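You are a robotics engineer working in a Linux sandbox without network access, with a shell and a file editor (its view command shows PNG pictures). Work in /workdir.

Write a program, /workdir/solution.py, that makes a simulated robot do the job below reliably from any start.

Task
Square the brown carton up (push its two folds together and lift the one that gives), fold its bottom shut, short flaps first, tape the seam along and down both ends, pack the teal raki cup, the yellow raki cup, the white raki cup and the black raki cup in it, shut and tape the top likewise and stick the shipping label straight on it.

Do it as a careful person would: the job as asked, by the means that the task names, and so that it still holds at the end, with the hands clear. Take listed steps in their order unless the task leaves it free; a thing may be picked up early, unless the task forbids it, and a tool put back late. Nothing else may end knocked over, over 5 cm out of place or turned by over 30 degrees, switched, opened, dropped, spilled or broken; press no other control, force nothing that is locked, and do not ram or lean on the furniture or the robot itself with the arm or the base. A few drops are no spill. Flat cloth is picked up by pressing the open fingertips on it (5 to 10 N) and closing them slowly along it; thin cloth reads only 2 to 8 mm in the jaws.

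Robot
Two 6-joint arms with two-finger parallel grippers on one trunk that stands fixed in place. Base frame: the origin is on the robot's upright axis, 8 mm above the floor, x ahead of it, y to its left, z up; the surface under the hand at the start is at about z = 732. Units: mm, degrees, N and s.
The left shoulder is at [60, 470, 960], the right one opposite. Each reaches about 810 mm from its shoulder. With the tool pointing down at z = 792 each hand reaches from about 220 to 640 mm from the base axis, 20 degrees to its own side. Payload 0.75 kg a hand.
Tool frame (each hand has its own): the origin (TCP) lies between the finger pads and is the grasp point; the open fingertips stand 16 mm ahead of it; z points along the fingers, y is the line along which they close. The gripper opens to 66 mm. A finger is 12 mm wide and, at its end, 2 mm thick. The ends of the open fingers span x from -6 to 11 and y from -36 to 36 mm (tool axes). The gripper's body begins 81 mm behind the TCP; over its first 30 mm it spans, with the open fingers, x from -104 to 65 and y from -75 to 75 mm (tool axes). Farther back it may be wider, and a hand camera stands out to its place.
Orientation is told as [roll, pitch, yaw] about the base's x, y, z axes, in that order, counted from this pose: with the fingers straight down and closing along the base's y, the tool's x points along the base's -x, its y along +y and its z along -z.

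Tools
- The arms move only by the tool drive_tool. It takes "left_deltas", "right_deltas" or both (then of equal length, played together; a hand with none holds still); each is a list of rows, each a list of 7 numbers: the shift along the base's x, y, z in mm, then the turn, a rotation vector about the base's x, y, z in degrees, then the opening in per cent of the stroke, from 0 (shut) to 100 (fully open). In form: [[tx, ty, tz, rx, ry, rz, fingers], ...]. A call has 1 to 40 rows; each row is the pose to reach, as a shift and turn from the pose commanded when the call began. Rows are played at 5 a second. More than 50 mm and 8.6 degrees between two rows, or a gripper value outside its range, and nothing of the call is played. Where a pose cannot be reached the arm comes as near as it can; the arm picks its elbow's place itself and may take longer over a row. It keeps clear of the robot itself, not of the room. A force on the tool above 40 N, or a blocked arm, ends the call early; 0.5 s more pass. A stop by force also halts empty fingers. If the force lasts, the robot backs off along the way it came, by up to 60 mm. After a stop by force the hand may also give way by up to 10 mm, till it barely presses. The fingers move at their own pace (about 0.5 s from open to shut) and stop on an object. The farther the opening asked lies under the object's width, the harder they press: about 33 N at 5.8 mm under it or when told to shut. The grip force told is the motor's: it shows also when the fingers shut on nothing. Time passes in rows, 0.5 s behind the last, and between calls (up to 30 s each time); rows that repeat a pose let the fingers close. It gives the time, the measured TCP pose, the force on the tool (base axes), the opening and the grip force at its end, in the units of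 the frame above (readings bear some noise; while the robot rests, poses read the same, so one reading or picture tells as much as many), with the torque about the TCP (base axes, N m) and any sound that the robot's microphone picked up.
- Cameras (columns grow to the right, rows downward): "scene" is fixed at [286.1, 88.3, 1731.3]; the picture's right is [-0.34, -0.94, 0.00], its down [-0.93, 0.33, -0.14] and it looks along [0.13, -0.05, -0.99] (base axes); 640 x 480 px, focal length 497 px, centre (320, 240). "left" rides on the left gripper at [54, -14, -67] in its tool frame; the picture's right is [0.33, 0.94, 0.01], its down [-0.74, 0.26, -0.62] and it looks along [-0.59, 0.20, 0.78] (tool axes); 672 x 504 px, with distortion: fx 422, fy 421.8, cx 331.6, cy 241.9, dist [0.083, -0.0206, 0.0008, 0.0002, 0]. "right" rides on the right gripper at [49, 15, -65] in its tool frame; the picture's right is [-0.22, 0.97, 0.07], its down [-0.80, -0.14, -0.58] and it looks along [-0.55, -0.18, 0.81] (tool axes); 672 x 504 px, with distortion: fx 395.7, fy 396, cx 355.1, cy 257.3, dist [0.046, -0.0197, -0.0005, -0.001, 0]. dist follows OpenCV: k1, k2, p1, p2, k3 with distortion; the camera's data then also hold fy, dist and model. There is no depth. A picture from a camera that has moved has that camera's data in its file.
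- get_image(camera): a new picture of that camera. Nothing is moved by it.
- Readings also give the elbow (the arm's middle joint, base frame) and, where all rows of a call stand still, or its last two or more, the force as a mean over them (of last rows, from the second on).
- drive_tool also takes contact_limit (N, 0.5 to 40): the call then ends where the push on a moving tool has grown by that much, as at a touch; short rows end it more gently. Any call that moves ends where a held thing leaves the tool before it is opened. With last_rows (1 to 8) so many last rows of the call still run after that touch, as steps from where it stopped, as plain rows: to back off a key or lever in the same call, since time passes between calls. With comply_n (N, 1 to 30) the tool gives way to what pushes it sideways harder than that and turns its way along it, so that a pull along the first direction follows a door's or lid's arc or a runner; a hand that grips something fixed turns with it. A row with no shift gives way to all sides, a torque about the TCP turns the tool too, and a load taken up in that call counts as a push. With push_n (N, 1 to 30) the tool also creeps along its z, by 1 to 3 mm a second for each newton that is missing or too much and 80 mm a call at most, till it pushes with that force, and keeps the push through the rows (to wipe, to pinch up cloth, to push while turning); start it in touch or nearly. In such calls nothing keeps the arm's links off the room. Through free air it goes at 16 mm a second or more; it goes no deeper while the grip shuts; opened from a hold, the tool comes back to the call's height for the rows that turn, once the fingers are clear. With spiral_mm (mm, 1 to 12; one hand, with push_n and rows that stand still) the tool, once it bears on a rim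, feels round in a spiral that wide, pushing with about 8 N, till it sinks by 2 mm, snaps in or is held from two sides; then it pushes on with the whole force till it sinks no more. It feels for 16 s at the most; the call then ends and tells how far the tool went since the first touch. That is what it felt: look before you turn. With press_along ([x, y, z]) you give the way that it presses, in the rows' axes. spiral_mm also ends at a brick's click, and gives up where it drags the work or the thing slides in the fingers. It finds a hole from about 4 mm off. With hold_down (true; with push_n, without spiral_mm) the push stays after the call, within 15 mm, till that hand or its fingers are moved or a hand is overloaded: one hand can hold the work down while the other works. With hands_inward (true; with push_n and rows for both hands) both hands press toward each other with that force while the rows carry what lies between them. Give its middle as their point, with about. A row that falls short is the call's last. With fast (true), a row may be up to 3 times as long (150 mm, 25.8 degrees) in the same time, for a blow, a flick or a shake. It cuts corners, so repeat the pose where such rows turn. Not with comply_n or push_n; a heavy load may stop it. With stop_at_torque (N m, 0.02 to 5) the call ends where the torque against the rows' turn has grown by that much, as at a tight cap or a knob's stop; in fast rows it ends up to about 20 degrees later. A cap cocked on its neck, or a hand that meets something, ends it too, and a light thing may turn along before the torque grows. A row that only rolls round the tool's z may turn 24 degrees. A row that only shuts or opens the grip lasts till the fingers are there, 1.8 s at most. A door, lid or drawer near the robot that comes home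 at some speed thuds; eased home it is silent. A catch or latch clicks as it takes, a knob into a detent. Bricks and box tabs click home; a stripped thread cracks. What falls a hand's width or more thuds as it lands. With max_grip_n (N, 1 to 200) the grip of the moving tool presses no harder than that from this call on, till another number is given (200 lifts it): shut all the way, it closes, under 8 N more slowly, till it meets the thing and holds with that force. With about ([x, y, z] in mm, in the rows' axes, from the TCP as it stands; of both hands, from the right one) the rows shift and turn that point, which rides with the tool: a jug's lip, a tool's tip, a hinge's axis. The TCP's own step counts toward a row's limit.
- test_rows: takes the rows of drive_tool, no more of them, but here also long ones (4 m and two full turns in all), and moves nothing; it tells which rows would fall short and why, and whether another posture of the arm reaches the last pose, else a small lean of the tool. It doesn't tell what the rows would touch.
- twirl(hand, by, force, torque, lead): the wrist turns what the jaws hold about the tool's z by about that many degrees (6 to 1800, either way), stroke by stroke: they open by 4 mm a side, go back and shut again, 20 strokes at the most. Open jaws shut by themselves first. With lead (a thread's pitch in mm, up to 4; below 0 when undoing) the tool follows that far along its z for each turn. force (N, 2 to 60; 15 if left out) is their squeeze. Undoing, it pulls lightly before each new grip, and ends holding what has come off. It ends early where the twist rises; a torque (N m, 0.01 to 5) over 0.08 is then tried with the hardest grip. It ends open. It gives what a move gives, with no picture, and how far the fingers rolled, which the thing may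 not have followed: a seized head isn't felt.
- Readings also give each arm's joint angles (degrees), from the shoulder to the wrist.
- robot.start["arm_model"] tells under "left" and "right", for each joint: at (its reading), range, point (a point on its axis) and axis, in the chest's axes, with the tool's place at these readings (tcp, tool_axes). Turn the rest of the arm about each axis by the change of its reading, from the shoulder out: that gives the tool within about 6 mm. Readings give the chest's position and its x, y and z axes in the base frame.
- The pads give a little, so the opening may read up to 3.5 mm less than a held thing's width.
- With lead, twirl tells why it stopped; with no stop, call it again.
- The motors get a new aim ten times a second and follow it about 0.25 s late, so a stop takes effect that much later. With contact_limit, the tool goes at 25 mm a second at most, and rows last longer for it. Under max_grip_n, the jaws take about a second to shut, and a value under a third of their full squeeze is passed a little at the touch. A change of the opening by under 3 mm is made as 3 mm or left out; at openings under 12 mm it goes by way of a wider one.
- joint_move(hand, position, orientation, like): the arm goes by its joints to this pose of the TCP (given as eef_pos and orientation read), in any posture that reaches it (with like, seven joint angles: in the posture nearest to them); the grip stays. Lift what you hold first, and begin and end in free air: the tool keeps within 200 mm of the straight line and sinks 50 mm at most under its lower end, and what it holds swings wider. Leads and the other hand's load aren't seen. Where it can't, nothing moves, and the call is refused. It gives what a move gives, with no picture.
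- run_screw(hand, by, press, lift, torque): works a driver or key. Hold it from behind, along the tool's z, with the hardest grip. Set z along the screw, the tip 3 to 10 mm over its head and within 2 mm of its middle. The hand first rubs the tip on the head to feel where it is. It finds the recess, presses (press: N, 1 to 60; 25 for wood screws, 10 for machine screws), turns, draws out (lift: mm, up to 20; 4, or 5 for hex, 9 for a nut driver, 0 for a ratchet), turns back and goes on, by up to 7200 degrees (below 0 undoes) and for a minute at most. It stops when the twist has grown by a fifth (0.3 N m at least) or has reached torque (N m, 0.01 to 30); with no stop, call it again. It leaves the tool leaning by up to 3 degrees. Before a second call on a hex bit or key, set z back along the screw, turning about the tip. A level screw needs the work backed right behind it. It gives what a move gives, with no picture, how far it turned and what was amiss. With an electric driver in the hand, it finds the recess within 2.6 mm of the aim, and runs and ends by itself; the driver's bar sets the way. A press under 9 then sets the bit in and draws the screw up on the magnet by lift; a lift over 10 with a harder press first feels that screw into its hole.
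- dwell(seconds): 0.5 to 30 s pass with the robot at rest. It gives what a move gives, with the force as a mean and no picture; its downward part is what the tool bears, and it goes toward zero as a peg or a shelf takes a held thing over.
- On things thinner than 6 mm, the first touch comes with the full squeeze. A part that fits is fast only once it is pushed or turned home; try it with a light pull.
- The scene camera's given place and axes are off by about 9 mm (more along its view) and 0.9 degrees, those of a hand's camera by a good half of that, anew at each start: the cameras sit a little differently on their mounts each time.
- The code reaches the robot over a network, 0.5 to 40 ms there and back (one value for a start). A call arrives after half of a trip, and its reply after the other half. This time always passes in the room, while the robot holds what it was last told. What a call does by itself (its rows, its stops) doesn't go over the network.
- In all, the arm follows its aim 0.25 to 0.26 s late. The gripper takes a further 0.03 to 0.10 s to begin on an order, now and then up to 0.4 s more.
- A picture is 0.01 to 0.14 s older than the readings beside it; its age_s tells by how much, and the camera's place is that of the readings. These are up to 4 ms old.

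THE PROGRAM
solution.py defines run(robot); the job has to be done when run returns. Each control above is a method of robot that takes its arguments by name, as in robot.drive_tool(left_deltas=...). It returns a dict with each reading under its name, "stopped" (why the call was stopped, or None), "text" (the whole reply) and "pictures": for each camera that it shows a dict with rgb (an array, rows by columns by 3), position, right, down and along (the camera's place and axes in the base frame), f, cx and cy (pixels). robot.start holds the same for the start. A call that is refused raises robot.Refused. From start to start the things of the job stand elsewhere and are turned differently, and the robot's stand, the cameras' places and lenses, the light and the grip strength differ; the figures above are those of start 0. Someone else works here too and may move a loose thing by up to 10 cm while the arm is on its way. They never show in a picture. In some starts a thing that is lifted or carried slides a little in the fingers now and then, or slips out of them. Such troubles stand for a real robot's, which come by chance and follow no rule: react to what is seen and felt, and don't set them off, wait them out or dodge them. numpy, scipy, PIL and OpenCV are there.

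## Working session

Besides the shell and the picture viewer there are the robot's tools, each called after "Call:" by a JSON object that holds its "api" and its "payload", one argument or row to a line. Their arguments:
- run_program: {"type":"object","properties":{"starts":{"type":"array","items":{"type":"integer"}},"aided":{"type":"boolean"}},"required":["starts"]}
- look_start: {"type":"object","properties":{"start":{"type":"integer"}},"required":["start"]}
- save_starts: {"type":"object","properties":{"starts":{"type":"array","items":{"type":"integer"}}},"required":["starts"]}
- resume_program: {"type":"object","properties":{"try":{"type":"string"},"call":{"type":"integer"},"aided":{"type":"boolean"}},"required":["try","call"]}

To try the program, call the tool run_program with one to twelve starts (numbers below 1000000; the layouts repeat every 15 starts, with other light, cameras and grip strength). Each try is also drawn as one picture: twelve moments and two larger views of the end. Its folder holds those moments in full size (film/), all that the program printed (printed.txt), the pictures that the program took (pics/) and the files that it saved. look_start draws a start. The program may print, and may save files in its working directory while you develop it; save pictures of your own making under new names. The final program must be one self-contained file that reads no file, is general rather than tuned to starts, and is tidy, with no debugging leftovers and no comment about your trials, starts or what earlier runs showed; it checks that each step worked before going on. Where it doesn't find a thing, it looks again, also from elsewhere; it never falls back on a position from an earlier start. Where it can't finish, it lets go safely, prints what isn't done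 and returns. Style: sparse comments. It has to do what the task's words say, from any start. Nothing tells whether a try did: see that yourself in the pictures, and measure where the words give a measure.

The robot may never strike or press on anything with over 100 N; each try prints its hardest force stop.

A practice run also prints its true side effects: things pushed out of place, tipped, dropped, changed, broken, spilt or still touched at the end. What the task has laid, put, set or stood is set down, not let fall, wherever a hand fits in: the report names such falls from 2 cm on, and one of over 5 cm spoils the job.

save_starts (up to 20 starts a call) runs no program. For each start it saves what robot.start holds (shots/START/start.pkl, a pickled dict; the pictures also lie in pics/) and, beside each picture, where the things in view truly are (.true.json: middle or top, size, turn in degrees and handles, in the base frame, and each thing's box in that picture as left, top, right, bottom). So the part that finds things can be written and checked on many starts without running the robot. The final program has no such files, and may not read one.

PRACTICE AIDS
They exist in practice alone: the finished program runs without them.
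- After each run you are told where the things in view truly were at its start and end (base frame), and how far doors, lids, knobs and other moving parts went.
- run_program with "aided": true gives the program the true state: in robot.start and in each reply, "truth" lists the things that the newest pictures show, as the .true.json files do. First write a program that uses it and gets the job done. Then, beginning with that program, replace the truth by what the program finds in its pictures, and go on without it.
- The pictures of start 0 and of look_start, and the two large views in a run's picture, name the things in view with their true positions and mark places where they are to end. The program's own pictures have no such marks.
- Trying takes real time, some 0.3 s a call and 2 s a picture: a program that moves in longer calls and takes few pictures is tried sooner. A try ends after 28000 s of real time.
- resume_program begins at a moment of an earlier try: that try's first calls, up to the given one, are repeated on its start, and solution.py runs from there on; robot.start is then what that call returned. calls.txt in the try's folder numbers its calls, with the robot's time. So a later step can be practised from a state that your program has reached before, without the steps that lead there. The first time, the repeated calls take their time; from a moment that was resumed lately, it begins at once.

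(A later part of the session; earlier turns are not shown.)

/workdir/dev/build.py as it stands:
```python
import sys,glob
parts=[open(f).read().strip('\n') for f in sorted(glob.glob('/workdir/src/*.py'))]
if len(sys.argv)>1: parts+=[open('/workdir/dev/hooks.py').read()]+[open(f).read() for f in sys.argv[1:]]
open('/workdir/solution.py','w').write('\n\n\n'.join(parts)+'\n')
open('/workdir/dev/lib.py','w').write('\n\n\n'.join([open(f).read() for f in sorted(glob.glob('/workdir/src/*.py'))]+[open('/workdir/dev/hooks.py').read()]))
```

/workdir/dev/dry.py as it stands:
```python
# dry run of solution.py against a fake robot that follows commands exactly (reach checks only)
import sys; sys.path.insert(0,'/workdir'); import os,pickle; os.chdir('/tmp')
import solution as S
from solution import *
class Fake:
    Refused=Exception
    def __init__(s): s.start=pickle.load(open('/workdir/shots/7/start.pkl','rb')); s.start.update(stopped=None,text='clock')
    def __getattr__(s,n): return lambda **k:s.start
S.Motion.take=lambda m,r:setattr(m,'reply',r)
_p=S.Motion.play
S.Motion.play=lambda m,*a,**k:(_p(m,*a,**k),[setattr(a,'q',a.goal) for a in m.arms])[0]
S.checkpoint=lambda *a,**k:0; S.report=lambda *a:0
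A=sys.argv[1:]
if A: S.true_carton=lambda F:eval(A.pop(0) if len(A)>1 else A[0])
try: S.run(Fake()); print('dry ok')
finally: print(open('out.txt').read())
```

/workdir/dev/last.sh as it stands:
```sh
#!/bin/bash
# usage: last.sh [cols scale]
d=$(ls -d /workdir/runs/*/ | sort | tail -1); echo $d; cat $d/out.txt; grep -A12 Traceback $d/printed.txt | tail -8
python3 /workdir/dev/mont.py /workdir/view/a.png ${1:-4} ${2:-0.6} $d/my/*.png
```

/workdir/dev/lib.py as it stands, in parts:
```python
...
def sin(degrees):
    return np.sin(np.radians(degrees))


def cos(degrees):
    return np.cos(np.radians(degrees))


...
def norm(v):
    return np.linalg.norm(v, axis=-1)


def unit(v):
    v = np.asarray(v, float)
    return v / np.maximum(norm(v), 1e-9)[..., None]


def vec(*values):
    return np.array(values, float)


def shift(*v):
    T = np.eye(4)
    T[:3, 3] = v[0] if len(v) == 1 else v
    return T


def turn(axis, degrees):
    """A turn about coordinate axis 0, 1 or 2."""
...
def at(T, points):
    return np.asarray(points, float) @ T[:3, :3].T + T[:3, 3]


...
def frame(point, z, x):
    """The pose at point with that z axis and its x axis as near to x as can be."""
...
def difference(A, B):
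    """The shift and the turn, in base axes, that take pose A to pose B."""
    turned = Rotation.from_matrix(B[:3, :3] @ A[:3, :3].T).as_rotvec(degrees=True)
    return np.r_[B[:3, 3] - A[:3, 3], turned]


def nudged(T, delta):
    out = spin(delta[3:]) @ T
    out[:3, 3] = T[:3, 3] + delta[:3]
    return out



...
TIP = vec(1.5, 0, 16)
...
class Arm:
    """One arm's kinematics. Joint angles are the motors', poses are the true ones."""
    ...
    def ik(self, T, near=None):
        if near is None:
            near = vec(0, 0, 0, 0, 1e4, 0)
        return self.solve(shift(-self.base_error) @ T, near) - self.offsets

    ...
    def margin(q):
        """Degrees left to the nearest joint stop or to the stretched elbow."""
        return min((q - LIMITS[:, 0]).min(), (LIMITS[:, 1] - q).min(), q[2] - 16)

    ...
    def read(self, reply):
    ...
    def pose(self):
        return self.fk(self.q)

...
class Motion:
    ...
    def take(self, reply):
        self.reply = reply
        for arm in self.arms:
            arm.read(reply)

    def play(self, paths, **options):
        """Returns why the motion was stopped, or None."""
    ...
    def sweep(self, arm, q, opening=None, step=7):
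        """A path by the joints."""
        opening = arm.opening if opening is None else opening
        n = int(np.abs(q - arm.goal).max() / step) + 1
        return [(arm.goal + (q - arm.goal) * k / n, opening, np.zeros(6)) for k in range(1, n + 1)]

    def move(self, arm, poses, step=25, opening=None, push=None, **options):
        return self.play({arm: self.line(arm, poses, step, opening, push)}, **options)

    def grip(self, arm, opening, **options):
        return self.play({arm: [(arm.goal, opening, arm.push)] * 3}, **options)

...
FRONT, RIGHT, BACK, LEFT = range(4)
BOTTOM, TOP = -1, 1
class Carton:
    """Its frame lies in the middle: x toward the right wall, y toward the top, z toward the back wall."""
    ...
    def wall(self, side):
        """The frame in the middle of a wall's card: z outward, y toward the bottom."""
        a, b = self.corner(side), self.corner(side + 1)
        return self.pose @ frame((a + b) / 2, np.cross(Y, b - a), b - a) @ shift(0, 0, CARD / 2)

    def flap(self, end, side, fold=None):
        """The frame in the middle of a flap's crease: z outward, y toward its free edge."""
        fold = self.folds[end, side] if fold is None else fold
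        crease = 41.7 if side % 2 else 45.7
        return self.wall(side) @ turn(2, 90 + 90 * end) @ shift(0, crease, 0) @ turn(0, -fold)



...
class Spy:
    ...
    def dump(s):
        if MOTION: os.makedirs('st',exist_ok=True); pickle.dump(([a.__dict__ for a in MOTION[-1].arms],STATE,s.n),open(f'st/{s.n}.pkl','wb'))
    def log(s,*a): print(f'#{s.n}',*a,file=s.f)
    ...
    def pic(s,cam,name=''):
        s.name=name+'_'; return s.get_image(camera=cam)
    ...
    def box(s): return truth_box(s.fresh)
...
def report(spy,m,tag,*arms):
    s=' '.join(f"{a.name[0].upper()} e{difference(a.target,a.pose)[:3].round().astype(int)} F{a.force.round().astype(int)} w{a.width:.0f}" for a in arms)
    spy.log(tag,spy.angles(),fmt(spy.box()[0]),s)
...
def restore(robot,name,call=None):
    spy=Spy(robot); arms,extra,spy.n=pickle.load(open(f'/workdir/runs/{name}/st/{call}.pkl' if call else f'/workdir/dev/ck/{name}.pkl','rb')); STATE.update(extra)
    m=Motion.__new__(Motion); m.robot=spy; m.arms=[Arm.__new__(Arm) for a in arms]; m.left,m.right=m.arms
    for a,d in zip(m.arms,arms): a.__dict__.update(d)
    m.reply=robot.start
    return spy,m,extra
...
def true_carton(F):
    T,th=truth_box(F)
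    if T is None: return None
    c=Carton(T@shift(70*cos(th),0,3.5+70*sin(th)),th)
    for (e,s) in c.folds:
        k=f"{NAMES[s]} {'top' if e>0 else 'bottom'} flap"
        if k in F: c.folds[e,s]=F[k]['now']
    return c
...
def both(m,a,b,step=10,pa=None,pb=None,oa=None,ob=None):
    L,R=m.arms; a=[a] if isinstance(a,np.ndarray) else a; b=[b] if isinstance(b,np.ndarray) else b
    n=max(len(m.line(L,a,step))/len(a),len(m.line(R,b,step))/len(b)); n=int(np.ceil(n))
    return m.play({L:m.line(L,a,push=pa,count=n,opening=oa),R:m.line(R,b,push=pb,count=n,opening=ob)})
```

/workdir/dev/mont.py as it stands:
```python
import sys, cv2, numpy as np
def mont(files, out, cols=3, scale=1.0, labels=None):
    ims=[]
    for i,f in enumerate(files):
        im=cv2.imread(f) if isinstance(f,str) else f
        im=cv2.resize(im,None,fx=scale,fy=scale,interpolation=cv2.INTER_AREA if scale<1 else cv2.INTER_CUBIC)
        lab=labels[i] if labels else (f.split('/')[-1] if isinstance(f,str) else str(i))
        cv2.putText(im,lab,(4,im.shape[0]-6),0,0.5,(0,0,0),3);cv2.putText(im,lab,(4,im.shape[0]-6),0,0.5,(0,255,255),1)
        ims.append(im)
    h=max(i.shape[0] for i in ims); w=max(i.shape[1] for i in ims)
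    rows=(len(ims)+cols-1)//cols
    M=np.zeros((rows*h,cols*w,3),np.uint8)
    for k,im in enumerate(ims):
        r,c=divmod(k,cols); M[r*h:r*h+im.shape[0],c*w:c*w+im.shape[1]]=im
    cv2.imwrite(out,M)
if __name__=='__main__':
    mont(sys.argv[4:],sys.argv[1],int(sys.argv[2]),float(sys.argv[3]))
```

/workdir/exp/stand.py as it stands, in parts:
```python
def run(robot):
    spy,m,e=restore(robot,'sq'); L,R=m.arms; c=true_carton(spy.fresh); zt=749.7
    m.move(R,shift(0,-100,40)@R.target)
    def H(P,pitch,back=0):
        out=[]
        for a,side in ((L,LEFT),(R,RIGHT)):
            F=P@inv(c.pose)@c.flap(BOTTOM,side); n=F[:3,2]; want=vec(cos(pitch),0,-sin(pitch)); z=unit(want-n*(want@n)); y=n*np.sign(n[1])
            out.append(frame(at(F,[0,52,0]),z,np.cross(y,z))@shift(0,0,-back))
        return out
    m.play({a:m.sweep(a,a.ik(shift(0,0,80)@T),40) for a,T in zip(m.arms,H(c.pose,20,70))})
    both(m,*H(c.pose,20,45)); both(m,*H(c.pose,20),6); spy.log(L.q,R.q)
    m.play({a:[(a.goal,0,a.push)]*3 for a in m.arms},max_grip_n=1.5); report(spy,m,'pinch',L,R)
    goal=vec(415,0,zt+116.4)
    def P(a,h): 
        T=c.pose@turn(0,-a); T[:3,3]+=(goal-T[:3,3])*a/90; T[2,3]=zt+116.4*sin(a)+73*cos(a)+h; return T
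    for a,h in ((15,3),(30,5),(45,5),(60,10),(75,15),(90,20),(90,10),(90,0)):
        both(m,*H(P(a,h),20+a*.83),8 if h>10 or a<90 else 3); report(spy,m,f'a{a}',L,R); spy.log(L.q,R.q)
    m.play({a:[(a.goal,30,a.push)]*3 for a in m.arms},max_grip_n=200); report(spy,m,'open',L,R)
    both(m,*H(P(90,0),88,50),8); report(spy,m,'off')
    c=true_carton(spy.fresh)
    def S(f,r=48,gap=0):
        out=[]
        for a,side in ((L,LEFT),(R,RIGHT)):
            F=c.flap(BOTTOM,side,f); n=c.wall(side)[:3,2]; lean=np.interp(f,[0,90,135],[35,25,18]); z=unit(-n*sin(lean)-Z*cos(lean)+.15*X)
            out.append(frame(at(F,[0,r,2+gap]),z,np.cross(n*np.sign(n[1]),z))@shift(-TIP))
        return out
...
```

```bash
cd /workdir && cat > exp/over.py <<'EOF'
def poke(C,u,w,side,lean,x,g=66):
    z=vec(-side*sin(lean),0,-cos(lean)); up=vec(-side*cos(lean),0,sin(lean))
    return C@frame(vec(u,0,w)+up*g/2,z,x)@shift(-TIP)
def run(robot):
    spy,m,e=restore(robot,'sq95'); L,R=m.arms; C=e['C']
    def top(t,h=0,lean=35,tilt=0): return C@shift(95+140*cos(t),0,4+h+140*sin(t))@turn(0,tilt)@poke(np.eye(4),0,0,1,lean,-Y)
    for hold,cycles in ((0,4),(25,1),(25,1)):
        for k in range(cycles):
            m.move(R,[top(t,tilt=20,lean=40) for t in np.arange(105,146,10)],6,push=[0,1,-6]); report(spy,m,f'on',R)
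            if hold: m.take(spy.dwell(seconds=hold)); report(spy,m,f'held',R)
            m.move(R,[top(t,tilt=20,lean=40) for t in np.arange(135,94,-10)],6,push=[0,0,-4]); report(spy,m,f'mid',R)
        m.move(R,[top(t,2,tilt=20,lean=40) for t in (90,84)]+[top(82,25,tilt=20,lean=40)],4); report(spy,m,'free',R)
        C,t=spy.box()
        m.move(R,top(t,0,tilt=20,lean=40),4); m.move(R,top(t,0,tilt=20,lean=40),4,push=[0,0,-8]);m.move(R,top(98,0,tilt=20,lean=40),4,push=[0,1,-8]); report(spy,m,'again',R)
EOF
python3 dev/build.py exp/over.py
```

```text
(no output)
```

Call:
{"api": "resume_program", "payload": {
  "try": "025_start7",
  "call": 31,
  "aided": true
}}

```text
start 7: the program ran to its end; ended at 200 s after 26 calls; force stops 0; side effects: pk carton right is still touched; picture: runs/035_start7/film.png
truly, at the start (base frame, mm): brown carton middle [472.0, 71.0, 751.0], turned -90.0 degrees; teal raki cup middle [374.0, -305.0, 774.0], turned -58.0 degrees; brown carton inside top [432.0, 71.0, 823.0], turned -90.0 degrees; yellow raki cup middle [446.0, -394.0, 774.0], turned 70.0 degrees; white raki cup middle [393.0, -216.0, 774.0], turned 126.0 degrees; black raki cup middle [278.0, -176.0, 774.0], turned 14.0 degrees; shipping label middle [570.0, -307.0, 825.0], turned -116.0 degrees; brown carton left bottom flap middle [394.0, 96.0, 758.0], turned to 0.0 degrees (shut 90.0, open 0.0); brown carton front bottom flap middle [390.0, 70.0, 751.0], turned to 0.0 degrees (shut 90.0, open 0.0); brown carton back bottom flap middle [391.0, -69.0, 760.0], turned to 0.0 degrees (shut 90.0, open 0.0); brown carton left wall middle [472.0, 96.0, 758.0], turned to 2.0 degrees (shut 90.0, open 0.0); brown carton back wall middle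 [473.0, -69.0, 760.0], turned to 178.0 degrees (shut 90.0, open 0.0); label feeder middle [594.0, -319.0, 787.0], turned -116.0 degrees; brown carton right wall middle [473.0, -94.0, 754.0], turned to 2.0 degrees (shut 90.0, open 0.0); brown carton left top flap middle [549.0, 97.0, 758.0], turned to 0.0 degrees (shut 90.0, open 0.0); brown carton front top flap middle [553.0, 71.0, 751.0], turned to 0.0 degrees (shut 90.0, open 0.0)
truly, at the end (base frame, mm): brown carton middle [489.0, 122.0, 751.0], turned -91.0 degrees; teal raki cup middle [374.0, -305.0, 774.0], turned -58.0 degrees; brown carton inside top [449.0, 122.0, 823.0], turned -91.0 degrees; yellow raki cup middle [446.0, -394.0, 774.0], turned 70.0 degrees; white raki cup middle [393.0, -216.0, 774.0], turned 126.0 degrees; black raki cup middle [278.0, -176.0, 774.0], turned 14.0 degrees; shipping label middle [570.0, -307.0, 825.0], turned -116.0 degrees; brown carton back wall middle [489.0, 135.0, 894.0], turned to 84.4 degrees (shut 90.0, open 0.0); brown carton right wall middle [488.0, 32.0, 823.0], turned to 95.6 degrees (shut 90.0, open 0.0); brown carton right bottom flap middle [410.0, 33.0, 823.0], turned to 0.0 degrees (shut 90.0, open 0.0); brown carton back bottom flap middle [408.0, 136.0, 894.0], turned to 0.0 degrees (shut 90.0, open 0.0); brown carton right top flap middle [565.0, 31.0, 823.0], turned to 0.0 degrees (shut 90.0, open 0.0); brown carton back top flap middle [570.0, 134.0, 894.0], turned to 0.0 degrees (shut 90.0, open 0.0); brown carton left wall middle [490.0, 225.0, 823.0], turned to 95.6 degrees (shut 90.0, open 0.0); brown carton left bottom flap middle [413.0, 226.0, 823.0], turned to -0.0 degrees (shut 90.0, open 0.0); red tape gun middle [521.0, 393.0, 779.0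], turned 14.0 degrees
truly, parts that move: brown carton left bottom flap turns from 90 (shut) to 0 (open) degrees: 0 at the start, 0 to 0 on the way, -0 at the end; brown carton front bottom flap turns from 90 (shut) to 0 (open) degrees: 0 at the start, 0 to 0.3 on the way, 0.3 at the end; brown carton back bottom flap turns from 90 (shut) to 0 (open) degrees: 0 at the start, 0 to 0 on the way, 0 at the end; brown carton left wall turns from 90 (shut) to 0 (open) degrees: 2 at the start, 2 to 135 on the way, 95.6 at the end; brown carton back wall turns from 90 (shut) to 0 (open) degrees: 178 at the start, 45 to 178 on the way, 84.4 at the end; brown carton right wall turns from 90 (shut) to 0 (open) degrees: 2 at the start, 2 to 135 on the way, 95.6 at the end; brown carton left top flap turns from 90 (shut) to 0 (open) degrees: 0 at the start, 0 to 0 on the way, -0 at the end; brown carton front top flap turns from 90 (shut) to 0 (open) degrees: 0 at the start, 0 to 0.1 on the way, 0.1 at the end
```

```bash
cd /workdir && dev/last.sh 3 0.7 2>/dev/null | sed 's/bot LRFB.*top.\{16\}//'
```

```text
/workdir/runs/035_start7/
#32 on wall 135 135  45  [490  89 750][  0   0 -91] R e[ 6  2 22] F[-5 -9 15] w65
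#33 mid wall 101 101  79  [480  62 750][  0   0 -89] R e[-4  4  1] F[1 3 4] w65
#34 on wall 135 135  45  [494  89 750][  0   0 -90] R e[ 6  2 22] F[-4 -8 15] w65
#35 mid wall 100 100  80  [484  61 750][  0   0 -89] R e[-2  2  1] F[2 3 4] w65
#36 on wall 135 135  45  [496  89 750][  0   0 -90] R e[ 6  1 22] F[-6 -8 17] w65
#37 mid wall 101 101  79  [485  61 750][  0   0 -89] R e[-3  3  1] F[2 2 4] w65
#38 on wall 135 135  45  [498  89 750][  0   0 -90] R e[ 7  1 22] F[-4 -9 15] w65
#39 mid wall 101 101  79  [488  60 750][  0   0 -89] R e[-2  2  1] F[2 2 4] w65
#40 free wall  89  89  91  [488  60 750][  0   0 -89] R e[-1  0 -2] F[-1  0 -1] w66
#43 again wall 100 100  80  [489  61 750][  0   0 -88] R e[-3  3  2] F[-2 -1  8] w65
#44 on wall 135 135  45  [500  78 750][  0   0 -89] R e[ 7  1 22] F[-4 -8 15] w65
#45 held wall 135 135  45  [501  79 750][  0   0 -89] R e[ 7  2 22] F[-1 -3 15] w64
#46 mid wall 101 101  79  [490  51 750][  0   0 -88] R e[-4  5  1] F[1 3 4] w65
#47 free wall  89  89  91  [490  51 750][  0   0 -88] R e[ 0  0 -1] F[ 0  0 -2] w66
#50 again wall  97  97  83  [490  58 750][  0   0 -88] R e[ -8  -1 -15] F[-3 -3  0] w66
#51 on wall 129 129  51  [489 114 750][  0   0 -91] R e[-5  3 -5] F[ 0 -1  1] w66
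#52 held wall 129 129  51  [490 114 750][  0   0 -91] R e[-5  3 -5] F[0 0 2] w66
#53 mid wall  92  92  88  [489 113 750][  0   0 -90] R e[ -1  -1 -10] F[ 3  2 -1] w66
#54 free wall  92  92  88  [489 113 750][  0   0 -90] R e[-1  1 -1] F[-1  0 -1] w66
#57 again wall  96  96  84  [489 122 750][  0   0 -91] R e[ -8  -2 -17] F[-2 -4  0] w66
```

```bash
cd /workdir
python3 - <<'EOF'
s=open('exp/stand.py').read()
s=s.replace("restore(robot,'sq')","restore(robot,'035_start7',40)")
s=s[:s.index("    c=true_carton(spy.fresh)\n    def S")]
s+='''    c=true_carton(spy.fresh)
    def S(f,r=55,gap=0):
        out=[]
        for a,side in ((L,LEFT),(R,RIGHT)):
            F=c.flap(BOTTOM,side,f); n=c.wall(side)[:3,2]; lean=np.interp(f,[0,90,135],[55,35,30]); z=unit(-n*sin(lean)-Z*cos(lean))
            out.append(frame(at(F,[0,r,4+gap]),z,n)@shift(-TIP))
        return out
    m.play({a:m.sweep(a,a.ik(T,a.goal),60) for a,T in zip(m.arms,S(0,100,30))}); both(m,*S(0,55,15)); spy.log(L.q,R.q)
    def go(fs,tag,force=3,each=True):
        for f in fs:
            both(m,*S(f),5,*[-c.flap(BOTTOM,s,f)[:3,2]*force*min(1,f/40) for s in(LEFT,RIGHT)])
            if each or f==fs[-1]: report(spy,m,f'{tag}{f}',L,R)
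    go([15,30,45,60,75,90],'f'); go([75,60,40],'back',0,False) 
    for k in range(4):
        go([60,75,90,100,112],'f',4,False); go([90,70,55],'back',0,False)
    spy.pic('left'); spy.pic('right'); spy.dump()
'''
open('exp/stand.py','w').write(s)
EOF
python3 dev/build.py exp/stand.py; python3 dev/dry.py "Carton(shift(483,66,822)@turn(2,-90),89)" "Carton(shift(415,0,866)@turn(2,-90)@turn(0,-90),89)" 2>&1 | cut -c1-200 | grep -v wall | tail -3
```

```text
#53 [44.4 35.  57.1  6.7 89.7 43.5] [43.8 36.5 54.6  6.6 92.7 50.5]
#57 [  25.5   14.4  104.8   69.6   52.5 -104.3] [ 25.5  14.7 104.6  69.9  53.  -97.8]
```

Call:
{"api": "resume_program", "payload": {
  "try": "035_start7",
  "call": 40,
  "aided": true
}}

```text
start 7: the program ran to its end; ended at 194 s after 60 calls; force stops 0; side effects: none; picture: runs/036_start7/film.png
truly, at the start (base frame, mm): brown carton middle [472.0, 71.0, 751.0], turned -90.0 degrees; teal raki cup middle [374.0, -305.0, 774.0], turned -58.0 degrees; brown carton inside top [432.0, 71.0, 823.0], turned -90.0 degrees; yellow raki cup middle [446.0, -394.0, 774.0], turned 70.0 degrees; white raki cup middle [393.0, -216.0, 774.0], turned 126.0 degrees; black raki cup middle [278.0, -176.0, 774.0], turned 14.0 degrees; shipping label middle [570.0, -307.0, 825.0], turned -116.0 degrees; brown carton left bottom flap middle [394.0, 96.0, 758.0], turned to 0.0 degrees (shut 90.0, open 0.0); brown carton front bottom flap middle [390.0, 70.0, 751.0], turned to 0.0 degrees (shut 90.0, open 0.0); brown carton back bottom flap middle [391.0, -69.0, 760.0], turned to 0.0 degrees (shut 90.0, open 0.0); brown carton left wall middle [472.0, 96.0, 758.0], turned to 2.0 degrees (shut 90.0, open 0.0); brown carton back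 wall middle [473.0, -69.0, 760.0], turned to 178.0 degrees (shut 90.0, open 0.0); label feeder middle [594.0, -319.0, 787.0], turned -116.0 degrees; brown carton right wall middle [473.0, -94.0, 754.0], turned to 2.0 degrees (shut 90.0, open 0.0); brown carton left top flap middle [549.0, 97.0, 758.0], turned to 0.0 degrees (shut 90.0, open 0.0); brown carton front top flap middle [553.0, 71.0, 751.0], turned to 0.0 degrees (shut 90.0, open 0.0)
truly, at the end (base frame, mm): brown carton middle [353.0, -4.0, 866.0], turned -87.0 degrees; teal raki cup middle [374.0, -305.0, 774.0], turned -58.0 degrees; brown carton inside top [425.0, -1.0, 906.0], turned -87.0 degrees; yellow raki cup middle [446.0, -394.0, 774.0], turned 70.0 degrees; white raki cup middle [393.0, -216.0, 774.0], turned 126.0 degrees; black raki cup middle [278.0, -176.0, 774.0], turned 14.0 degrees; shipping label middle [570.0, -307.0, 825.0], turned -116.0 degrees; brown carton left bottom flap middle [422.0, 64.0, 925.0], turned to 61.0 degrees (shut 90.0, open 0.0); brown carton right bottom flap middle [428.0, -67.0, 925.0], turned to 61.2 degrees (shut 90.0, open 0.0); brown carton front bottom flap middle [354.0, -4.0, 948.0], turned to 1.3 degrees (shut 90.0, open 0.0); brown carton left wall middle [421.0, 95.0, 866.0], turned to 88.9 degrees (shut 90.0, open 0.0); brown carton right wall middle [429.0, -99.0, 866.0], turned to 88.9 degrees (shut 90.0, open 0.0); brown carton back bottom flap middle [497.0, 0.0, 948.0], turned to -0.0 degrees (shut 90.0, open 0.0); brown carton back wall middle [497.0, 0.0, 866.0], turned to 91.1 degrees (shut 90.0, open 0.0); brown carton front top flap middle [354.0, -4.0, 785.0], turned to 1.5 degrees (shut 90.0, open 0.0); brown carton back top flap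 middle [496.0, 0.0, 785.0], turned to 1.4 degrees (shut 90.0, open 0.0)
truly, parts that move: brown carton left bottom flap turns from 90 (shut) to 0 (open) degrees: 0 at the start, -0.8 to 104.5 on the way, 61 at the end; brown carton front bottom flap turns from 90 (shut) to 0 (open) degrees: 0 at the start, 0 to 2.8 on the way, 1.3 at the end; brown carton back bottom flap turns from 90 (shut) to 0 (open) degrees: 0 at the start, 0 to 0 on the way, -0 at the end; brown carton left wall turns from 90 (shut) to 0 (open) degrees: 2 at the start, 2 to 135 on the way, 88.9 at the end; brown carton back wall turns from 90 (shut) to 0 (open) degrees: 178 at the start, 45 to 178 on the way, 91.1 at the end; brown carton right wall turns from 90 (shut) to 0 (open) degrees: 2 at the start, 2 to 135 on the way, 88.9 at the end; brown carton left top flap turns from 90 (shut) to 0 (open) degrees: 0 at the start, 0 to 0 on the way, -0 at the end; brown carton front top flap turns from 90 (shut) to 0 (open) degrees: 0 at the start, 0 to 6 on the way, 1.5 at the end
```

```bash
cd /workdir && dev/last.sh 3 0.7 | grep -v '^#[0-9]* \[' | tail -18
```

```text
#53 a90 wall  90  90  90 bot LRFB  -1   1   0   0 top  -0   0   6   ? [348  -4 866][-90   0 -88] L e[ 1 -1 -3] F[ 1 -2  2] w4 R e[ 2 -2  1] F[3 2 4] w3
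#54 open wall  90  90  90 bot LRFB  -1   1   0   0 top  -0   0   1   ? [348  -4 866][-90   0 -88] L e[ 0 -1 -3] F[-1  0  0] w31 R e[ 2 -2  1] F[ 2  1 -1] w30
#55 off wall  90  90  90 bot LRFB  -1   1   0   0 top  -0   0   1   ? [348  -4 866][-90   0 -88] 
#58 f15 wall  90  90  90 bot LRFB  12  11   0   0 top  -0   0   ?   0 [348  -4 866][-90   0 -88] L e[ 2  3 -1] F[-3  5  1] w60 R e[ 2 -4 -3] F[-2 -4  0] w60
#59 f30 wall  90  90  90 bot LRFB  27  27   0   0 top  -0   0   ?   0 [348  -4 866][-90   0 -88] L e[ 2  3 -1] F[-2  6  1] w60 R e[ 2 -3 -2] F[-2 -6  1] w60
#60 f45 wall  90  90  90 bot LRFB  42  43   0   0 top  -0   0   ?   0 [348  -4 866][-90   0 -88] L e[ 1  2 -1] F[-1  6  2] w60 R e[ 1 -3 -2] F[-1 -6  1] w60
#61 f60 wall  90  90  90 bot LRFB  58  58   0   0 top  -0   0   ?   0 [348  -4 866][-90   0 -88] L e[ 2  3 -1] F[-2  6  2] w60 R e[ 1 -4 -1] F[-2 -6  3] w60
#62 f75 wall  90  90  90 bot LRFB  75  76   0   0 top  -0   0   ?   1 [349  -4 866][-90   0 -88] L e[2 4 0] F[-2  6  3] w60 R e[ 2 -4 -1] F[-2 -6  4] w60
#63 f90 wall  90  90  90 bot LRFB  92  94   0   0 top  -0   0   ?   1 [349  -4 866][-90   0 -88] L e[2 4 0] F[-2  4  4] w60 R e[ 3 -4 -1] F[-4 -4  5] w60
#66 back40 wall  89  89  91 bot LRFB  45  46   0   0 top  -0   0   ?   1 [348  -4 866][-90   0 -88] L e[-1  0  0] F[ 2 -2 -1] w60 R e[0 1 0] F[ 2  2 -1] w60
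#71 f112 wall  90  90  90 bot LRFB 104 104   1  -0 top  -0   0   ?   4 [351  -3 866][-90   0 -88] L e[ 3 -1 11] F[-2  3 15] w60 R e[ 2  0 11] F[ 0 -2 16] w60
#74 back55 wall  89  89  91 bot LRFB  56  56   1  -0 top  -0   0   1   ? [350  -3 866][-90   0 -88] L e[ 0 -1  1] F[ 2 -2  0] w60 R e[-1  0  0] F[2 2 0] w60
#79 f112 wall  89  89  91 bot LRFB 104 104   2  -0 top  -0   0   ?   3 [350  -3 866][-90   0 -88] L e[ 2  0 10] F[-2  3 16] w60 R e[ 1  1 11] F[-1 -2 17] w60
#82 back55 wall  89  89  91 bot LRFB  59  59   2  -0 top  -0   0   1   ? [349  -3 866][-90   0 -88] L e[-1 -1  0] F[ 3 -3  0] w60 R e[-1  1  0] F[2 1 0] w60
#87 f112 wall  89  89  91 bot LRFB 104 104   2  -0 top  -0   0   ?   4 [351  -4 866][-90   0 -88] L e[ 2  0 11] F[ 0  3 15] w60 R e[ 1  0 10] F[-2 -3 16] w60
#90 back55 wall  89  89  91 bot LRFB  60  61   2  -0 top  -0   0   1   ? [350  -4 866][-90   0 -88] L e[ 0 -1  0] F[ 1 -2  0] w60 R e[0 0 0] F[3 1 0] w60
#95 f112 wall  89  89  91 bot LRFB 104 104   3  -0 top  -0   0   0   ? [353  -4 866][-90   0 -88] L e[ 3  1 10] F[-1  2 14] w60 R e[ 3  0 11] F[-1 -3 14] w60
#98 back55 wall  89  89  91 bot LRFB  61  61   1  -0 top  -0   0   2   ? [351  -4 866][-90   0 -88] L e[0 0 0] F[ 3 -2  0] w60 R e[0 0 0] F[3 2 1] w60
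```

```bash
cd /workdir
python3 - <<'EOF'
s=open('exp/stand.py').read()
s=s.replace("vec(415,0","vec(390,45").replace("; report(spy,m,f'a{a}',L,R); spy.log(L.q,R.q)","")
s=s[:s.index("    go([15,30")]
s+='''    go([15,30,45,60,75,90,102],'f',3,False); go([80,55],'back',0,False); go([80,102],'f',3,False); go([80,55],'back',0,False)
    both(m,*S(50,55,15)); report(spy,m,'free'); spy.log('SHORT DONE'); c=true_carton(spy.fresh)
    # right holds its flap, left takes over both
    up=shift(0,0,60); u=c.pose[:3,0]; w=c.pose[:3,2]
    def hold(f,r,lean,gap=0): return frame(at(c.flap(BOTTOM,RIGHT,f),[0,r,5+gap]),-u*sin(lean)-Z*cos(lean),u)@shift(-TIP)
    def span(f,gap=0): return frame(at(c.flap(BOTTOM,LEFT,f),[0,62.5,2+gap])+34*u,-Z,w)@shift(-TIP)
    m.move(L,up@L.target); m.play({L:m.sweep(L,L.ik(shift(-40*u)@span(56,30),L.goal),66)}); spy.log(L.q)
    m.move(R,hold(56,40,60,8)); m.move(R,[hold(f,40,60) for f in (56,70,85,96)],4,push=[0,0,-4]); report(spy,m,'Rhold',R)
    m.move(L,span(56,8),8); m.move(L,[span(f) for f in (56,70,85,100)],4,push=[0,0,-2]);m.move(L,span(100),4,push=[0,0,-8]); report(spy,m,'span',L); spy.pic('left','span')
    m.move(R,shift(60*u+40*Z)@R.target,10); report(spy,m,'Roff',L); spy.log('SPAN DONE')
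    def long(side,f,s,gap=0,r=58):
        F=c.flap(BOTTOM,side,f); n=c.wall(side)[:3,2]; lean=np.interp(f,[0,90],[50,30] if side==FRONT else [25,10])
        z=unit(-n*sin(lean)-Z*cos(lean)-u*np.sign(s)*.6)
        return frame(at(F,[0,r,5+gap])+u*s,z,-Z)@shift(-TIP)
    m.move(R,shift(-110*w+20*Z)@R.target,opening=0); m.play({R:m.sweep(R,R.ik(shift(40*u)@long(FRONT,0,65,40),vec(0,0,0,0,40,0)))}); spy.log(R.q); m.move(R,long(FRONT,0,65,8))
    for f in (10,20,30,42):
        p=-c.flap(BOTTOM,FRONT,f)[:3,2]*4*min(1,f/30)
        both(m,span(100),long(FRONT,f,65),4,vec(-p[0],-p[1],-8),p); report(spy,m,f'long{f}',L,R)
    spy.pic('right','long')
    m.move(L,shift(0,0,90)@span(100),6); report(spy,m,'Lout',L,R);m.move(L,shift(-80*u+50*Z)@L.target)
    for f in (55,70,90):
        m.move(R,long(FRONT,f,65),4,push=[0,0,-5]); report(spy,m,f'long{f}',R)
    spy.pic('scene'); spy.dump()
'''
open('exp/stand.py','w').write(s)
EOF
python3 dev/build.py exp/stand.py; python3 dev/dry.py "Carton(shift(483,66,822)@turn(2,-90),89)" "Carton(shift(395,45,866)@turn(2,-90)@turn(0,-90),89)" 2>&1 | cut -c1-200 | grep -v wall | tail -12
```

```text
dry ok
#44 [  65.1   35.6  122.3 -101.    61.5  155.5] [ 70.8  47.9  91.  -86.8  63.7 141.4]
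#57 [  20.5    8.5  113.5   70.    55.4 -109.5] [ 32.6  15.5 103.3  70.9  47.5 -94.1]
#71 SHORT DONE
#73 [  46.2   25.3   68.3    3.4   84.8 -133.6]
#80 SPAN DONE
#82 [ 74.2   0.4 123.8 -77.6  31.4 106.7]
```

```bash
cd /workdir && sed -i 's/+34\*u,-Z,w)/+34*u-5*w,-Z,w)/; s/(10,20,30,42)/(10,20,30,38)/' exp/stand.py && python3 dev/build.py exp/stand.py
```

```text
(no output)
```

Call:
{"api": "resume_program", "payload": {
  "try": "035_start7",
  "call": 40,
  "aided": true
}}

```text
start 7: the program ran to its end; ended at 206 s after 54 calls; force stops 0; side effects: pk carton is still touched; pk carton front bottom is still touched; picture: runs/037_start7/film.png
truly, at the start (base frame, mm): brown carton middle [472.0, 71.0, 751.0], turned -90.0 degrees; teal raki cup middle [374.0, -305.0, 774.0], turned -58.0 degrees; brown carton inside top [432.0, 71.0, 823.0], turned -90.0 degrees; yellow raki cup middle [446.0, -394.0, 774.0], turned 70.0 degrees; white raki cup middle [393.0, -216.0, 774.0], turned 126.0 degrees; black raki cup middle [278.0, -176.0, 774.0], turned 14.0 degrees; shipping label middle [570.0, -307.0, 825.0], turned -116.0 degrees; brown carton left bottom flap middle [394.0, 96.0, 758.0], turned to 0.0 degrees (shut 90.0, open 0.0); brown carton front bottom flap middle [390.0, 70.0, 751.0], turned to 0.0 degrees (shut 90.0, open 0.0); brown carton back bottom flap middle [391.0, -69.0, 760.0], turned to 0.0 degrees (shut 90.0, open 0.0); brown carton left wall middle [472.0, 96.0, 758.0], turned to 2.0 degrees (shut 90.0, open 0.0); brown carton back wall middle [473.0, -69.0, 760.0], turned to 178.0 degrees (shut 90.0, open 0.0); label feeder middle [594.0, -319.0, 787.0], turned -116.0 degrees; brown carton right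 wall middle [473.0, -94.0, 754.0], turned to 2.0 degrees (shut 90.0, open 0.0); brown carton left top flap middle [549.0, 97.0, 758.0], turned to 0.0 degrees (shut 90.0, open 0.0); brown carton front top flap middle [553.0, 71.0, 751.0], turned to 0.0 degrees (shut 90.0, open 0.0)
truly, at the end (base frame, mm): brown carton middle [366.0, 28.0, 866.0], turned -65.0 degrees; teal raki cup middle [374.0, -305.0, 774.0], turned -58.0 degrees; brown carton inside top [431.0, 59.0, 906.0], turned -65.0 degrees; yellow raki cup middle [446.0, -394.0, 774.0], turned 70.0 degrees; white raki cup middle [393.0, -216.0, 774.0], turned 126.0 degrees; shipping label middle [570.0, -307.0, 825.0], turned -116.0 degrees; brown carton front bottom flap middle [366.0, 29.0, 948.0], turned to 0.3 degrees (shut 90.0, open 0.0); brown carton right bottom flap middle [462.0, -2.0, 925.0], turned to 62.2 degrees (shut 90.0, open 0.0); brown carton right wall middle [474.0, -31.0, 866.0], turned to 87.0 degrees (shut 90.0, open 0.0); brown carton left bottom flap middle [403.0, 115.0, 925.0], turned to 61.2 degrees (shut 90.0, open 0.0); brown carton front top flap middle [366.0, 28.0, 785.0], turned to -0.1 degrees (shut 90.0, open 0.0); brown carton back bottom flap middle [499.0, 84.0, 948.0], turned to -0.1 degrees (shut 90.0, open 0.0); brown carton back wall middle [499.0, 84.0, 866.0], turned to 93.0 degrees (shut 90.0, open 0.0); brown carton back top flap middle [498.0, 83.0, 785.0], turned to 1.4 degrees (shut 90.0, open 0.0); label feeder middle [594.0, -319.0, 787.0], turned -116.0 degrees; leaflet middle [780.0, 43.0, 882.0], turned -90.0 degrees
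truly, parts that move: brown carton left bottom flap turns from 90 (shut) to 0 (open) degrees: 0 at the start, -0.1 to 103.9 on the way, 61.2 at the end; brown carton front bottom flap turns from 90 (shut) to 0 (open) degrees: 0 at the start, 0 to 9.4 on the way, 0.3 at the end; brown carton back bottom flap turns from 90 (shut) to 0 (open) degrees: 0 at the start, -0.1 to 0 on the way, -0.1 at the end; brown carton left wall turns from 90 (shut) to 0 (open) degrees: 2 at the start, 2 to 89.4 on the way, 87 at the end; brown carton back wall turns from 90 (shut) to 0 (open) degrees: 178 at the start, 90.6 to 178 on the way, 93 at the end; brown carton right wall turns from 90 (shut) to 0 (open) degrees: 2 at the start, 2 to 89.4 on the way, 87 at the end; brown carton left top flap turns from 90 (shut) to 0 (open) degrees: 0 at the start, 0 to 0 on the way, -0 at the end; brown carton front top flap turns from 90 (shut) to 0 (open) degrees: 0 at the start, -0.1 to 1.8 on the way, -0.1 at the end
```

```bash
cd /workdir && dev/last.sh 3 0.7 | grep -v '^#[0-9]* \[' | tail -18
```

```text
#64 f102 wall  88  88  92 bot LRFB 104 104   0   0 top  -0   0   ?   1 [326  44 866][-90   0 -88] L e[1 1 2] F[-2  1  6] w60 R e[ 3 -1  2] F[-2 -3  5] w60
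#66 back55 wall  88  88  92 bot LRFB  54  54   0   0 top  -0   0   ?   1 [324  44 866][-90   0 -88] L e[-1 -1  0] F[ 3 -1 -1] w60 R e[0 1 0] F[3 2 0] w60
#68 f102 wall  88  88  92 bot LRFB 104 104   1   0 top  -0   0   ?   2 [326  44 866][-90   0 -88] L e[1 1 2] F[-2  1  4] w60 R e[ 2 -1  1] F[-3 -2  4] w60
#70 back55 wall  88  88  92 bot LRFB  55  55   1   0 top  -0   0   ?   2 [326  45 866][-90   0 -88] L e[-1 -2  0] F[ 1 -3  0] w60 R e[1 1 0] F[3 3 0] w60
#71 free wall  88  88  92 bot LRFB  55  55   1   0 top  -0   0   ?   2 [326  45 866][-90   0 -88] 
#71 SHORT DONE
#75 Rhold wall  87  87  93 bot LRFB  55 100   1  -0 top  -0   0   ?   2 [327  50 866][-90   0 -88] R e[0 2 1] F[0 1 5] w60
#78 span wall  88  88  92 bot LRFB 103 104   1  -0 top  -0   0   ?   1 [327  49 866][-90   0 -88] L e[ 2  3 -4] F[1 0 4] w66
#80 Roff wall  88  88  92 bot LRFB 103 104   1  -0 top   ?   0   1   1 [327  49 866][-90   0 -88] L e[ 2  3 -5] F[2 0 4] w66
#80 SPAN DONE
#84 long10 wall  88  88  92 bot LRFB 103 104   6  -0 top   ?   0   2   0 [326  49 866][-90   0 -88] L e[ 0  3 -5] F[1 2 3] w66 R e[-2  1 -3] F[-3 -3  0] w0
#85 long20 wall  87  87  93 bot LRFB 104 105   9  -0 top  -0   ?   1   1 [330  43 866][-90   0 -83] L e[-2  2 -5] F[1 2 4] w66 R e[ 0 -1 -3] F[-5 -4  0] w0
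#86 long30 wall  87  87  93 bot LRFB 103 105   9  -0 top  -0   ?   0   1 [337  36 866][-90   0 -76] L e[-4  0 -5] F[2 4 5] w66 R e[ 4 -4 -4] F[-6 -2  1] w0
#87 long38 wall  87  87  93 bot LRFB 104 105   7  -0 top  -0   ?   0   3 [340  35 866][-90   0 -75] L e[-2 -1 -5] F[6 0 3] w66 R e[-3  0 -6] F[-6 -5  0] w0
#89 Lout wall  87  87  93 bot LRFB  61  62   0  -0 top  -0   0   0   ? [352  33 866][-90   0 -69] L e[ 1  0 -1] F[-3  3 -2] w66 R e[10 -8 -5] F[-1 -2  0] w0
#91 long55 wall  87  87  93 bot LRFB  61  62   0  -0 top   ?   0   0   1 [354  32 866][-90   0 -69] R e[-2 -2 -9] F[-1 -3  1] w0
#92 long70 wall  87  87  93 bot LRFB  61  62   0  -0 top   ?   0   0   1 [360  29 866][-90   0 -66] R e[ -3  -3 -10] F[-2 -2  0] w0
#93 long90 wall  87  87  93 bot LRFB  61  62   0  -0 top   ?   0  -0   1 [365  28 866][-90   0 -64] R e[-3 -2 -8] F[-2 -2  1] w0
```

View /workdir/view/a.png

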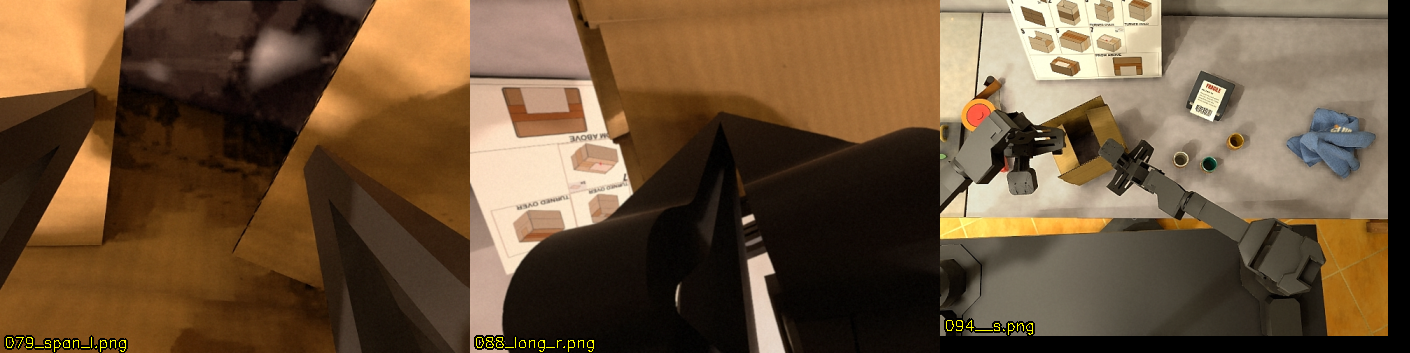

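```bash
cd /workdir && cat > exp/long.py <<'EOF'
def run(robot):
    spy,m,e=restore(robot,'037_start7',80); L,R=m.arms; c=true_carton(spy.fresh); zt=749.7
    u=c.pose[:3,0]; w=c.pose[:3,2]
    def span(f,gap=0): return frame(at(c.flap(BOTTOM,LEFT,f),[0,62.5,2+gap])+34*u-5*w,-Z,w)@shift(-TIP)
    def long(side,f,s,back=0,r=52):
        F=c.flap(BOTTOM,side,f); z=-F[:3,1]*cos(55)-u*np.sign(s)*sin(55)
        return frame(at(F,[0,r,0])+u*s,z,-F[:3,1])@shift(0,0,-back)
    A=L.pose; m.move(L,A,push=[0,0,-12])
    m.move(R,shift(20*u+20*Z)@R.target); m.play({R:m.sweep(R,R.ik(long(FRONT,0,75,60),R.goal),24)}); spy.log(R.q); m.move(R,long(FRONT,0,75),8); m.grip(R,0); report(spy,m,'pinch',L,R)
    for f in (10,20,30,38):
        m.move(R,long(FRONT,f,75),6,push=np.r_[0,0,-2,-u*200*min(1,f/30)]); report(spy,m,f'long{f}',L,R)
    m.move(L,shift(0,0,100)@A,8); report(spy,m,'Lout',L,R);m.move(L,shift(-120*u+20*Z)@L.target)
    for f in (55,70,78):
        m.move(R,long(FRONT,f,75),6,push=np.r_[0,0,-3,-u*100]); report(spy,m,f'long{f}',R); spy.log(R.q)
    m.play({L:m.sweep(L,L.ik(long(BACK,0,-75,60),vec(0,0,0,0,50,0)),24)}); spy.log(L.q); m.move(L,long(BACK,0,-75),8); m.grip(L,0); report(spy,m,'pinch',L,R)
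    for f in (20,40,60,78):
        m.move(L,long(BACK,f,-75),6,push=np.r_[0,0,-2,u*150*min(1,f/30)]); report(spy,m,f'long{f}',L,R); spy.log(L.q)
    spy.pic('scene')
    both(m,long(BACK,45,-75),long(FRONT,45,75)); m.play({a:[(a.goal,20,a.push)]*3 for a in m.arms}); both(m,long(BACK,45,-75,80),long(FRONT,45,75,80)); report(spy,m,'free')
    spy.pic('left');spy.pic('scene'); spy.dump()
EOF
python3 dev/build.py exp/long.py; python3 dev/dry.py "Carton(shift(399,49,866)@turn(2,-88)@turn(0,-90),89)" 2>&1 | cut -c1-200 | grep -v wall | tail -12
```

```text
  File "/workdir/dev/dry.py", line 15, in <module>
    try: S.run(Fake()); print('dry ok')
         ~~~~~^^^^^^^^
  File "/workdir/solution.py", line 522, in run
    m.move(L,long(BACK,f,-75),6,push=np.r_[0,0,-2,u*150*min(1,f/30)]); report(spy,m,f'long{f}',L,R); spy.log(L.q)
    ~~~~~~^^^^^^^^^^^^^^^^^^^^^^^^^^^^^^^^^^^^^^^^^^^^^^^^^^^^^^^^^^^
  File "/workdir/solution.py", line 283, in move
    return self.play({arm: self.line(arm, poses, step, opening, push)}, **options)
                           ~~~~~~~~~^^^^^^^^^^^^^^^^^^^^^^^^^^^^^^^^^
  File "/workdir/solution.py", line 271, in line
    raise Failed(f"the {arm.name} hand cannot reach {origin(T).round()} {q.round()}")
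solution.Failed: the left hand cannot reach [435. 124. 952.] [  31.   12.  120.  115.   29. -177.]
```

```bash
cd /workdir && cat >> dev/hooks.py <<'EOF'
def rate(arm,poses,verbose=False):
    out=[]
    for b in (1,-1):
        q=q0=arm.ik(poses[0],vec(0,0,0,0,b*1e4,0)); mg=arm.margin(q); bend=abs(q[4])
        for A,B in zip(poses,poses[1:]):
            d=difference(A,B); n=int(max(norm(d[:3]),4*norm(d[3:]))/10)+1
            for k in range(1,n+1):
                q=arm.ik(nudged(A,d*k/n),q); mg=min(mg,arm.margin(q)); bend=min(bend,abs(q[4]))
        out.append((min(mg,bend-8),mg,bend,q0,q))
    if verbose: print([(round(o[1]),round(o[2]),o[3].round(),o[4].round()) for o in out])
    return max(out,key=lambda o:min(o[0],15)-np.abs(o[3]-arm.goal).max()*.01)
EOF
python3 - <<'EOF'
import sys; sys.path.insert(0,'dev')
from lib import *
from lib import _st
L,R=Arm('left',_st),Arm('right',_st)
c=Carton(shift(399,49,866)@turn(2,-90)@turn(0,-90),89); u=c.pose[:3,0]
def long(side,f,s,back=0,r=52,sk=55,fl=1):
    F=c.flap(BOTTOM,side,f); z=-F[:3,1]*cos(sk)-u*np.sign(s)*sin(sk)
    return frame(at(F,[0,r,0])+u*s,z,-F[:3,1]*fl)@shift(0,0,-back)
for a,s in((L,-75),(R,75)):
  for side in (FRONT,BACK):
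    for fl in (1,-1):
        print(a.name,side,fl,end=' '); rate(a,[long(side,f,s,fl=fl) for f in (0,20,40,60,78)],True)
EOF
```

```text
left 0 1 Traceback (most recent call last):
  File "<stdin>", line 12, in <module>
NameError: name 'rate' is not defined. Did you mean: 'frame'?
```

```bash
cd /workdir && python3 dev/build.py exp/long.py; cat > /tmp/t.py <<'EOF'
import sys; sys.path.insert(0,'dev')
from lib import *
from lib import _st
L,R=Arm('left',_st),Arm('right',_st)
c=Carton(shift(399,49,866)@turn(2,-90)@turn(0,-90),89); u=c.pose[:3,0]
def long(side,f,s,back=0,r=52,sk=55,fl=1):
    F=c.flap(BOTTOM,side,f); z=-F[:3,1]*cos(sk)-u*np.sign(s)*sin(sk)
    return frame(at(F,[0,r,0])+u*s,z,-F[:3,1]*fl)@shift(0,0,-back)
for a,s in((L,-75),(R,75)):
  for side in (FRONT,BACK):
    for fl in (1,-1):
        print(a.name,side,fl,end=' '); rate(a,[long(side,f,s,fl=fl) for f in (0,20,40,60,78)],True)
EOF
python3 /tmp/t.py | sed 's/array//g; s/\.//g; s/  */ /g'
```

```text
left 0 1 [(29, 45, ([ 34, 4, 122, 74, 45, -108]), ([ 23, 41, 90, 77, 94, -53])), (11, 45, ([ 34, 4, 122, -106, -45, 72]), ([ 23, 41, 90, -103, -94, 127]))]
left 0 -1 [(29, 45, ([ 34, 4, 122, 74, 45, 72]), ([ 23, 41, 90, 77, 94, 127])), (11, 45, ([ 34, 4, 122, -106, -45, -108]), ([ 23, 41, 90, -103, -94, -53]))]
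left 2 1 [(-4, 32, ([ 24, 25, 91, 63, 57, -100]), ([ 37, 23, 130, 157, 58, 110])), (45, 32, ([ 24, 25, 91, -117, -57, 80]), ([ 37, 23, 130, -23, -58, -70]))]
left 2 -1 [(18, 32, ([24, 25, 91, 63, 57, 80]), ([ 37, 23, 130, 157, 58, -70])), (-4, 32, ([ 24, 25, 91, -117, -57, -100]), ([ 37, 23, 130, -23, -58, 110]))]
right 0 1 [(21, 36, ([ 46, 14, 107, 73, 36, -97]), ([ 33, 49, 75, 84, 87, -44])), (18, 36, ([ 46, 14, 107, -107, -36, 83]), ([ 33, 49, 75, -96, -87, 136]))]
right 0 -1 [(21, 36, ([ 46, 14, 107, 73, 36, 83]), ([ 33, 49, 75, 84, 87, 136])), (18, 36, ([ 46, 14, 107, -107, -36, -97]), ([ 33, 49, 75, -96, -87, -44]))]
right 2 1 [(-2, 22, ([ 34, 33, 76, 60, 51, -88]), ([ 48, 30, 115, 170, 48, 105])), (37, 22, ([ 34, 33, 76, -120, -51, 92]), ([ 48, 30, 115, -10, -48, -75]))]
right 2 -1 [(5, 22, ([34, 33, 76, 60, 51, 92]), ([ 48, 30, 115, 170, 48, -75])), (-2, 22, ([ 34, 33, 76, -120, -51, -88]), ([ 48, 30, 115, -10, -48, 105]))]
```

```bash
cd /workdir && sed -i 's/z,-F\[:3,1\])@shift(0,0,-back)/z,-F[:3,1]*np.sign(s))@shift(0,0,-back)/' exp/long.py && python3 dev/build.py exp/long.py; python3 dev/dry.py "Carton(shift(399,49,866)@turn(2,-88)@turn(0,-90),89)" 2>&1 | cut -c1-200 | grep -v wall | head -3
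```

```text
dry ok
#83 [ 38.3   6.7 110.5  69.9  45.9 -90.8]
#92 [ 33.3  39.8  78.9  77.4  79.5 -52.1]
```

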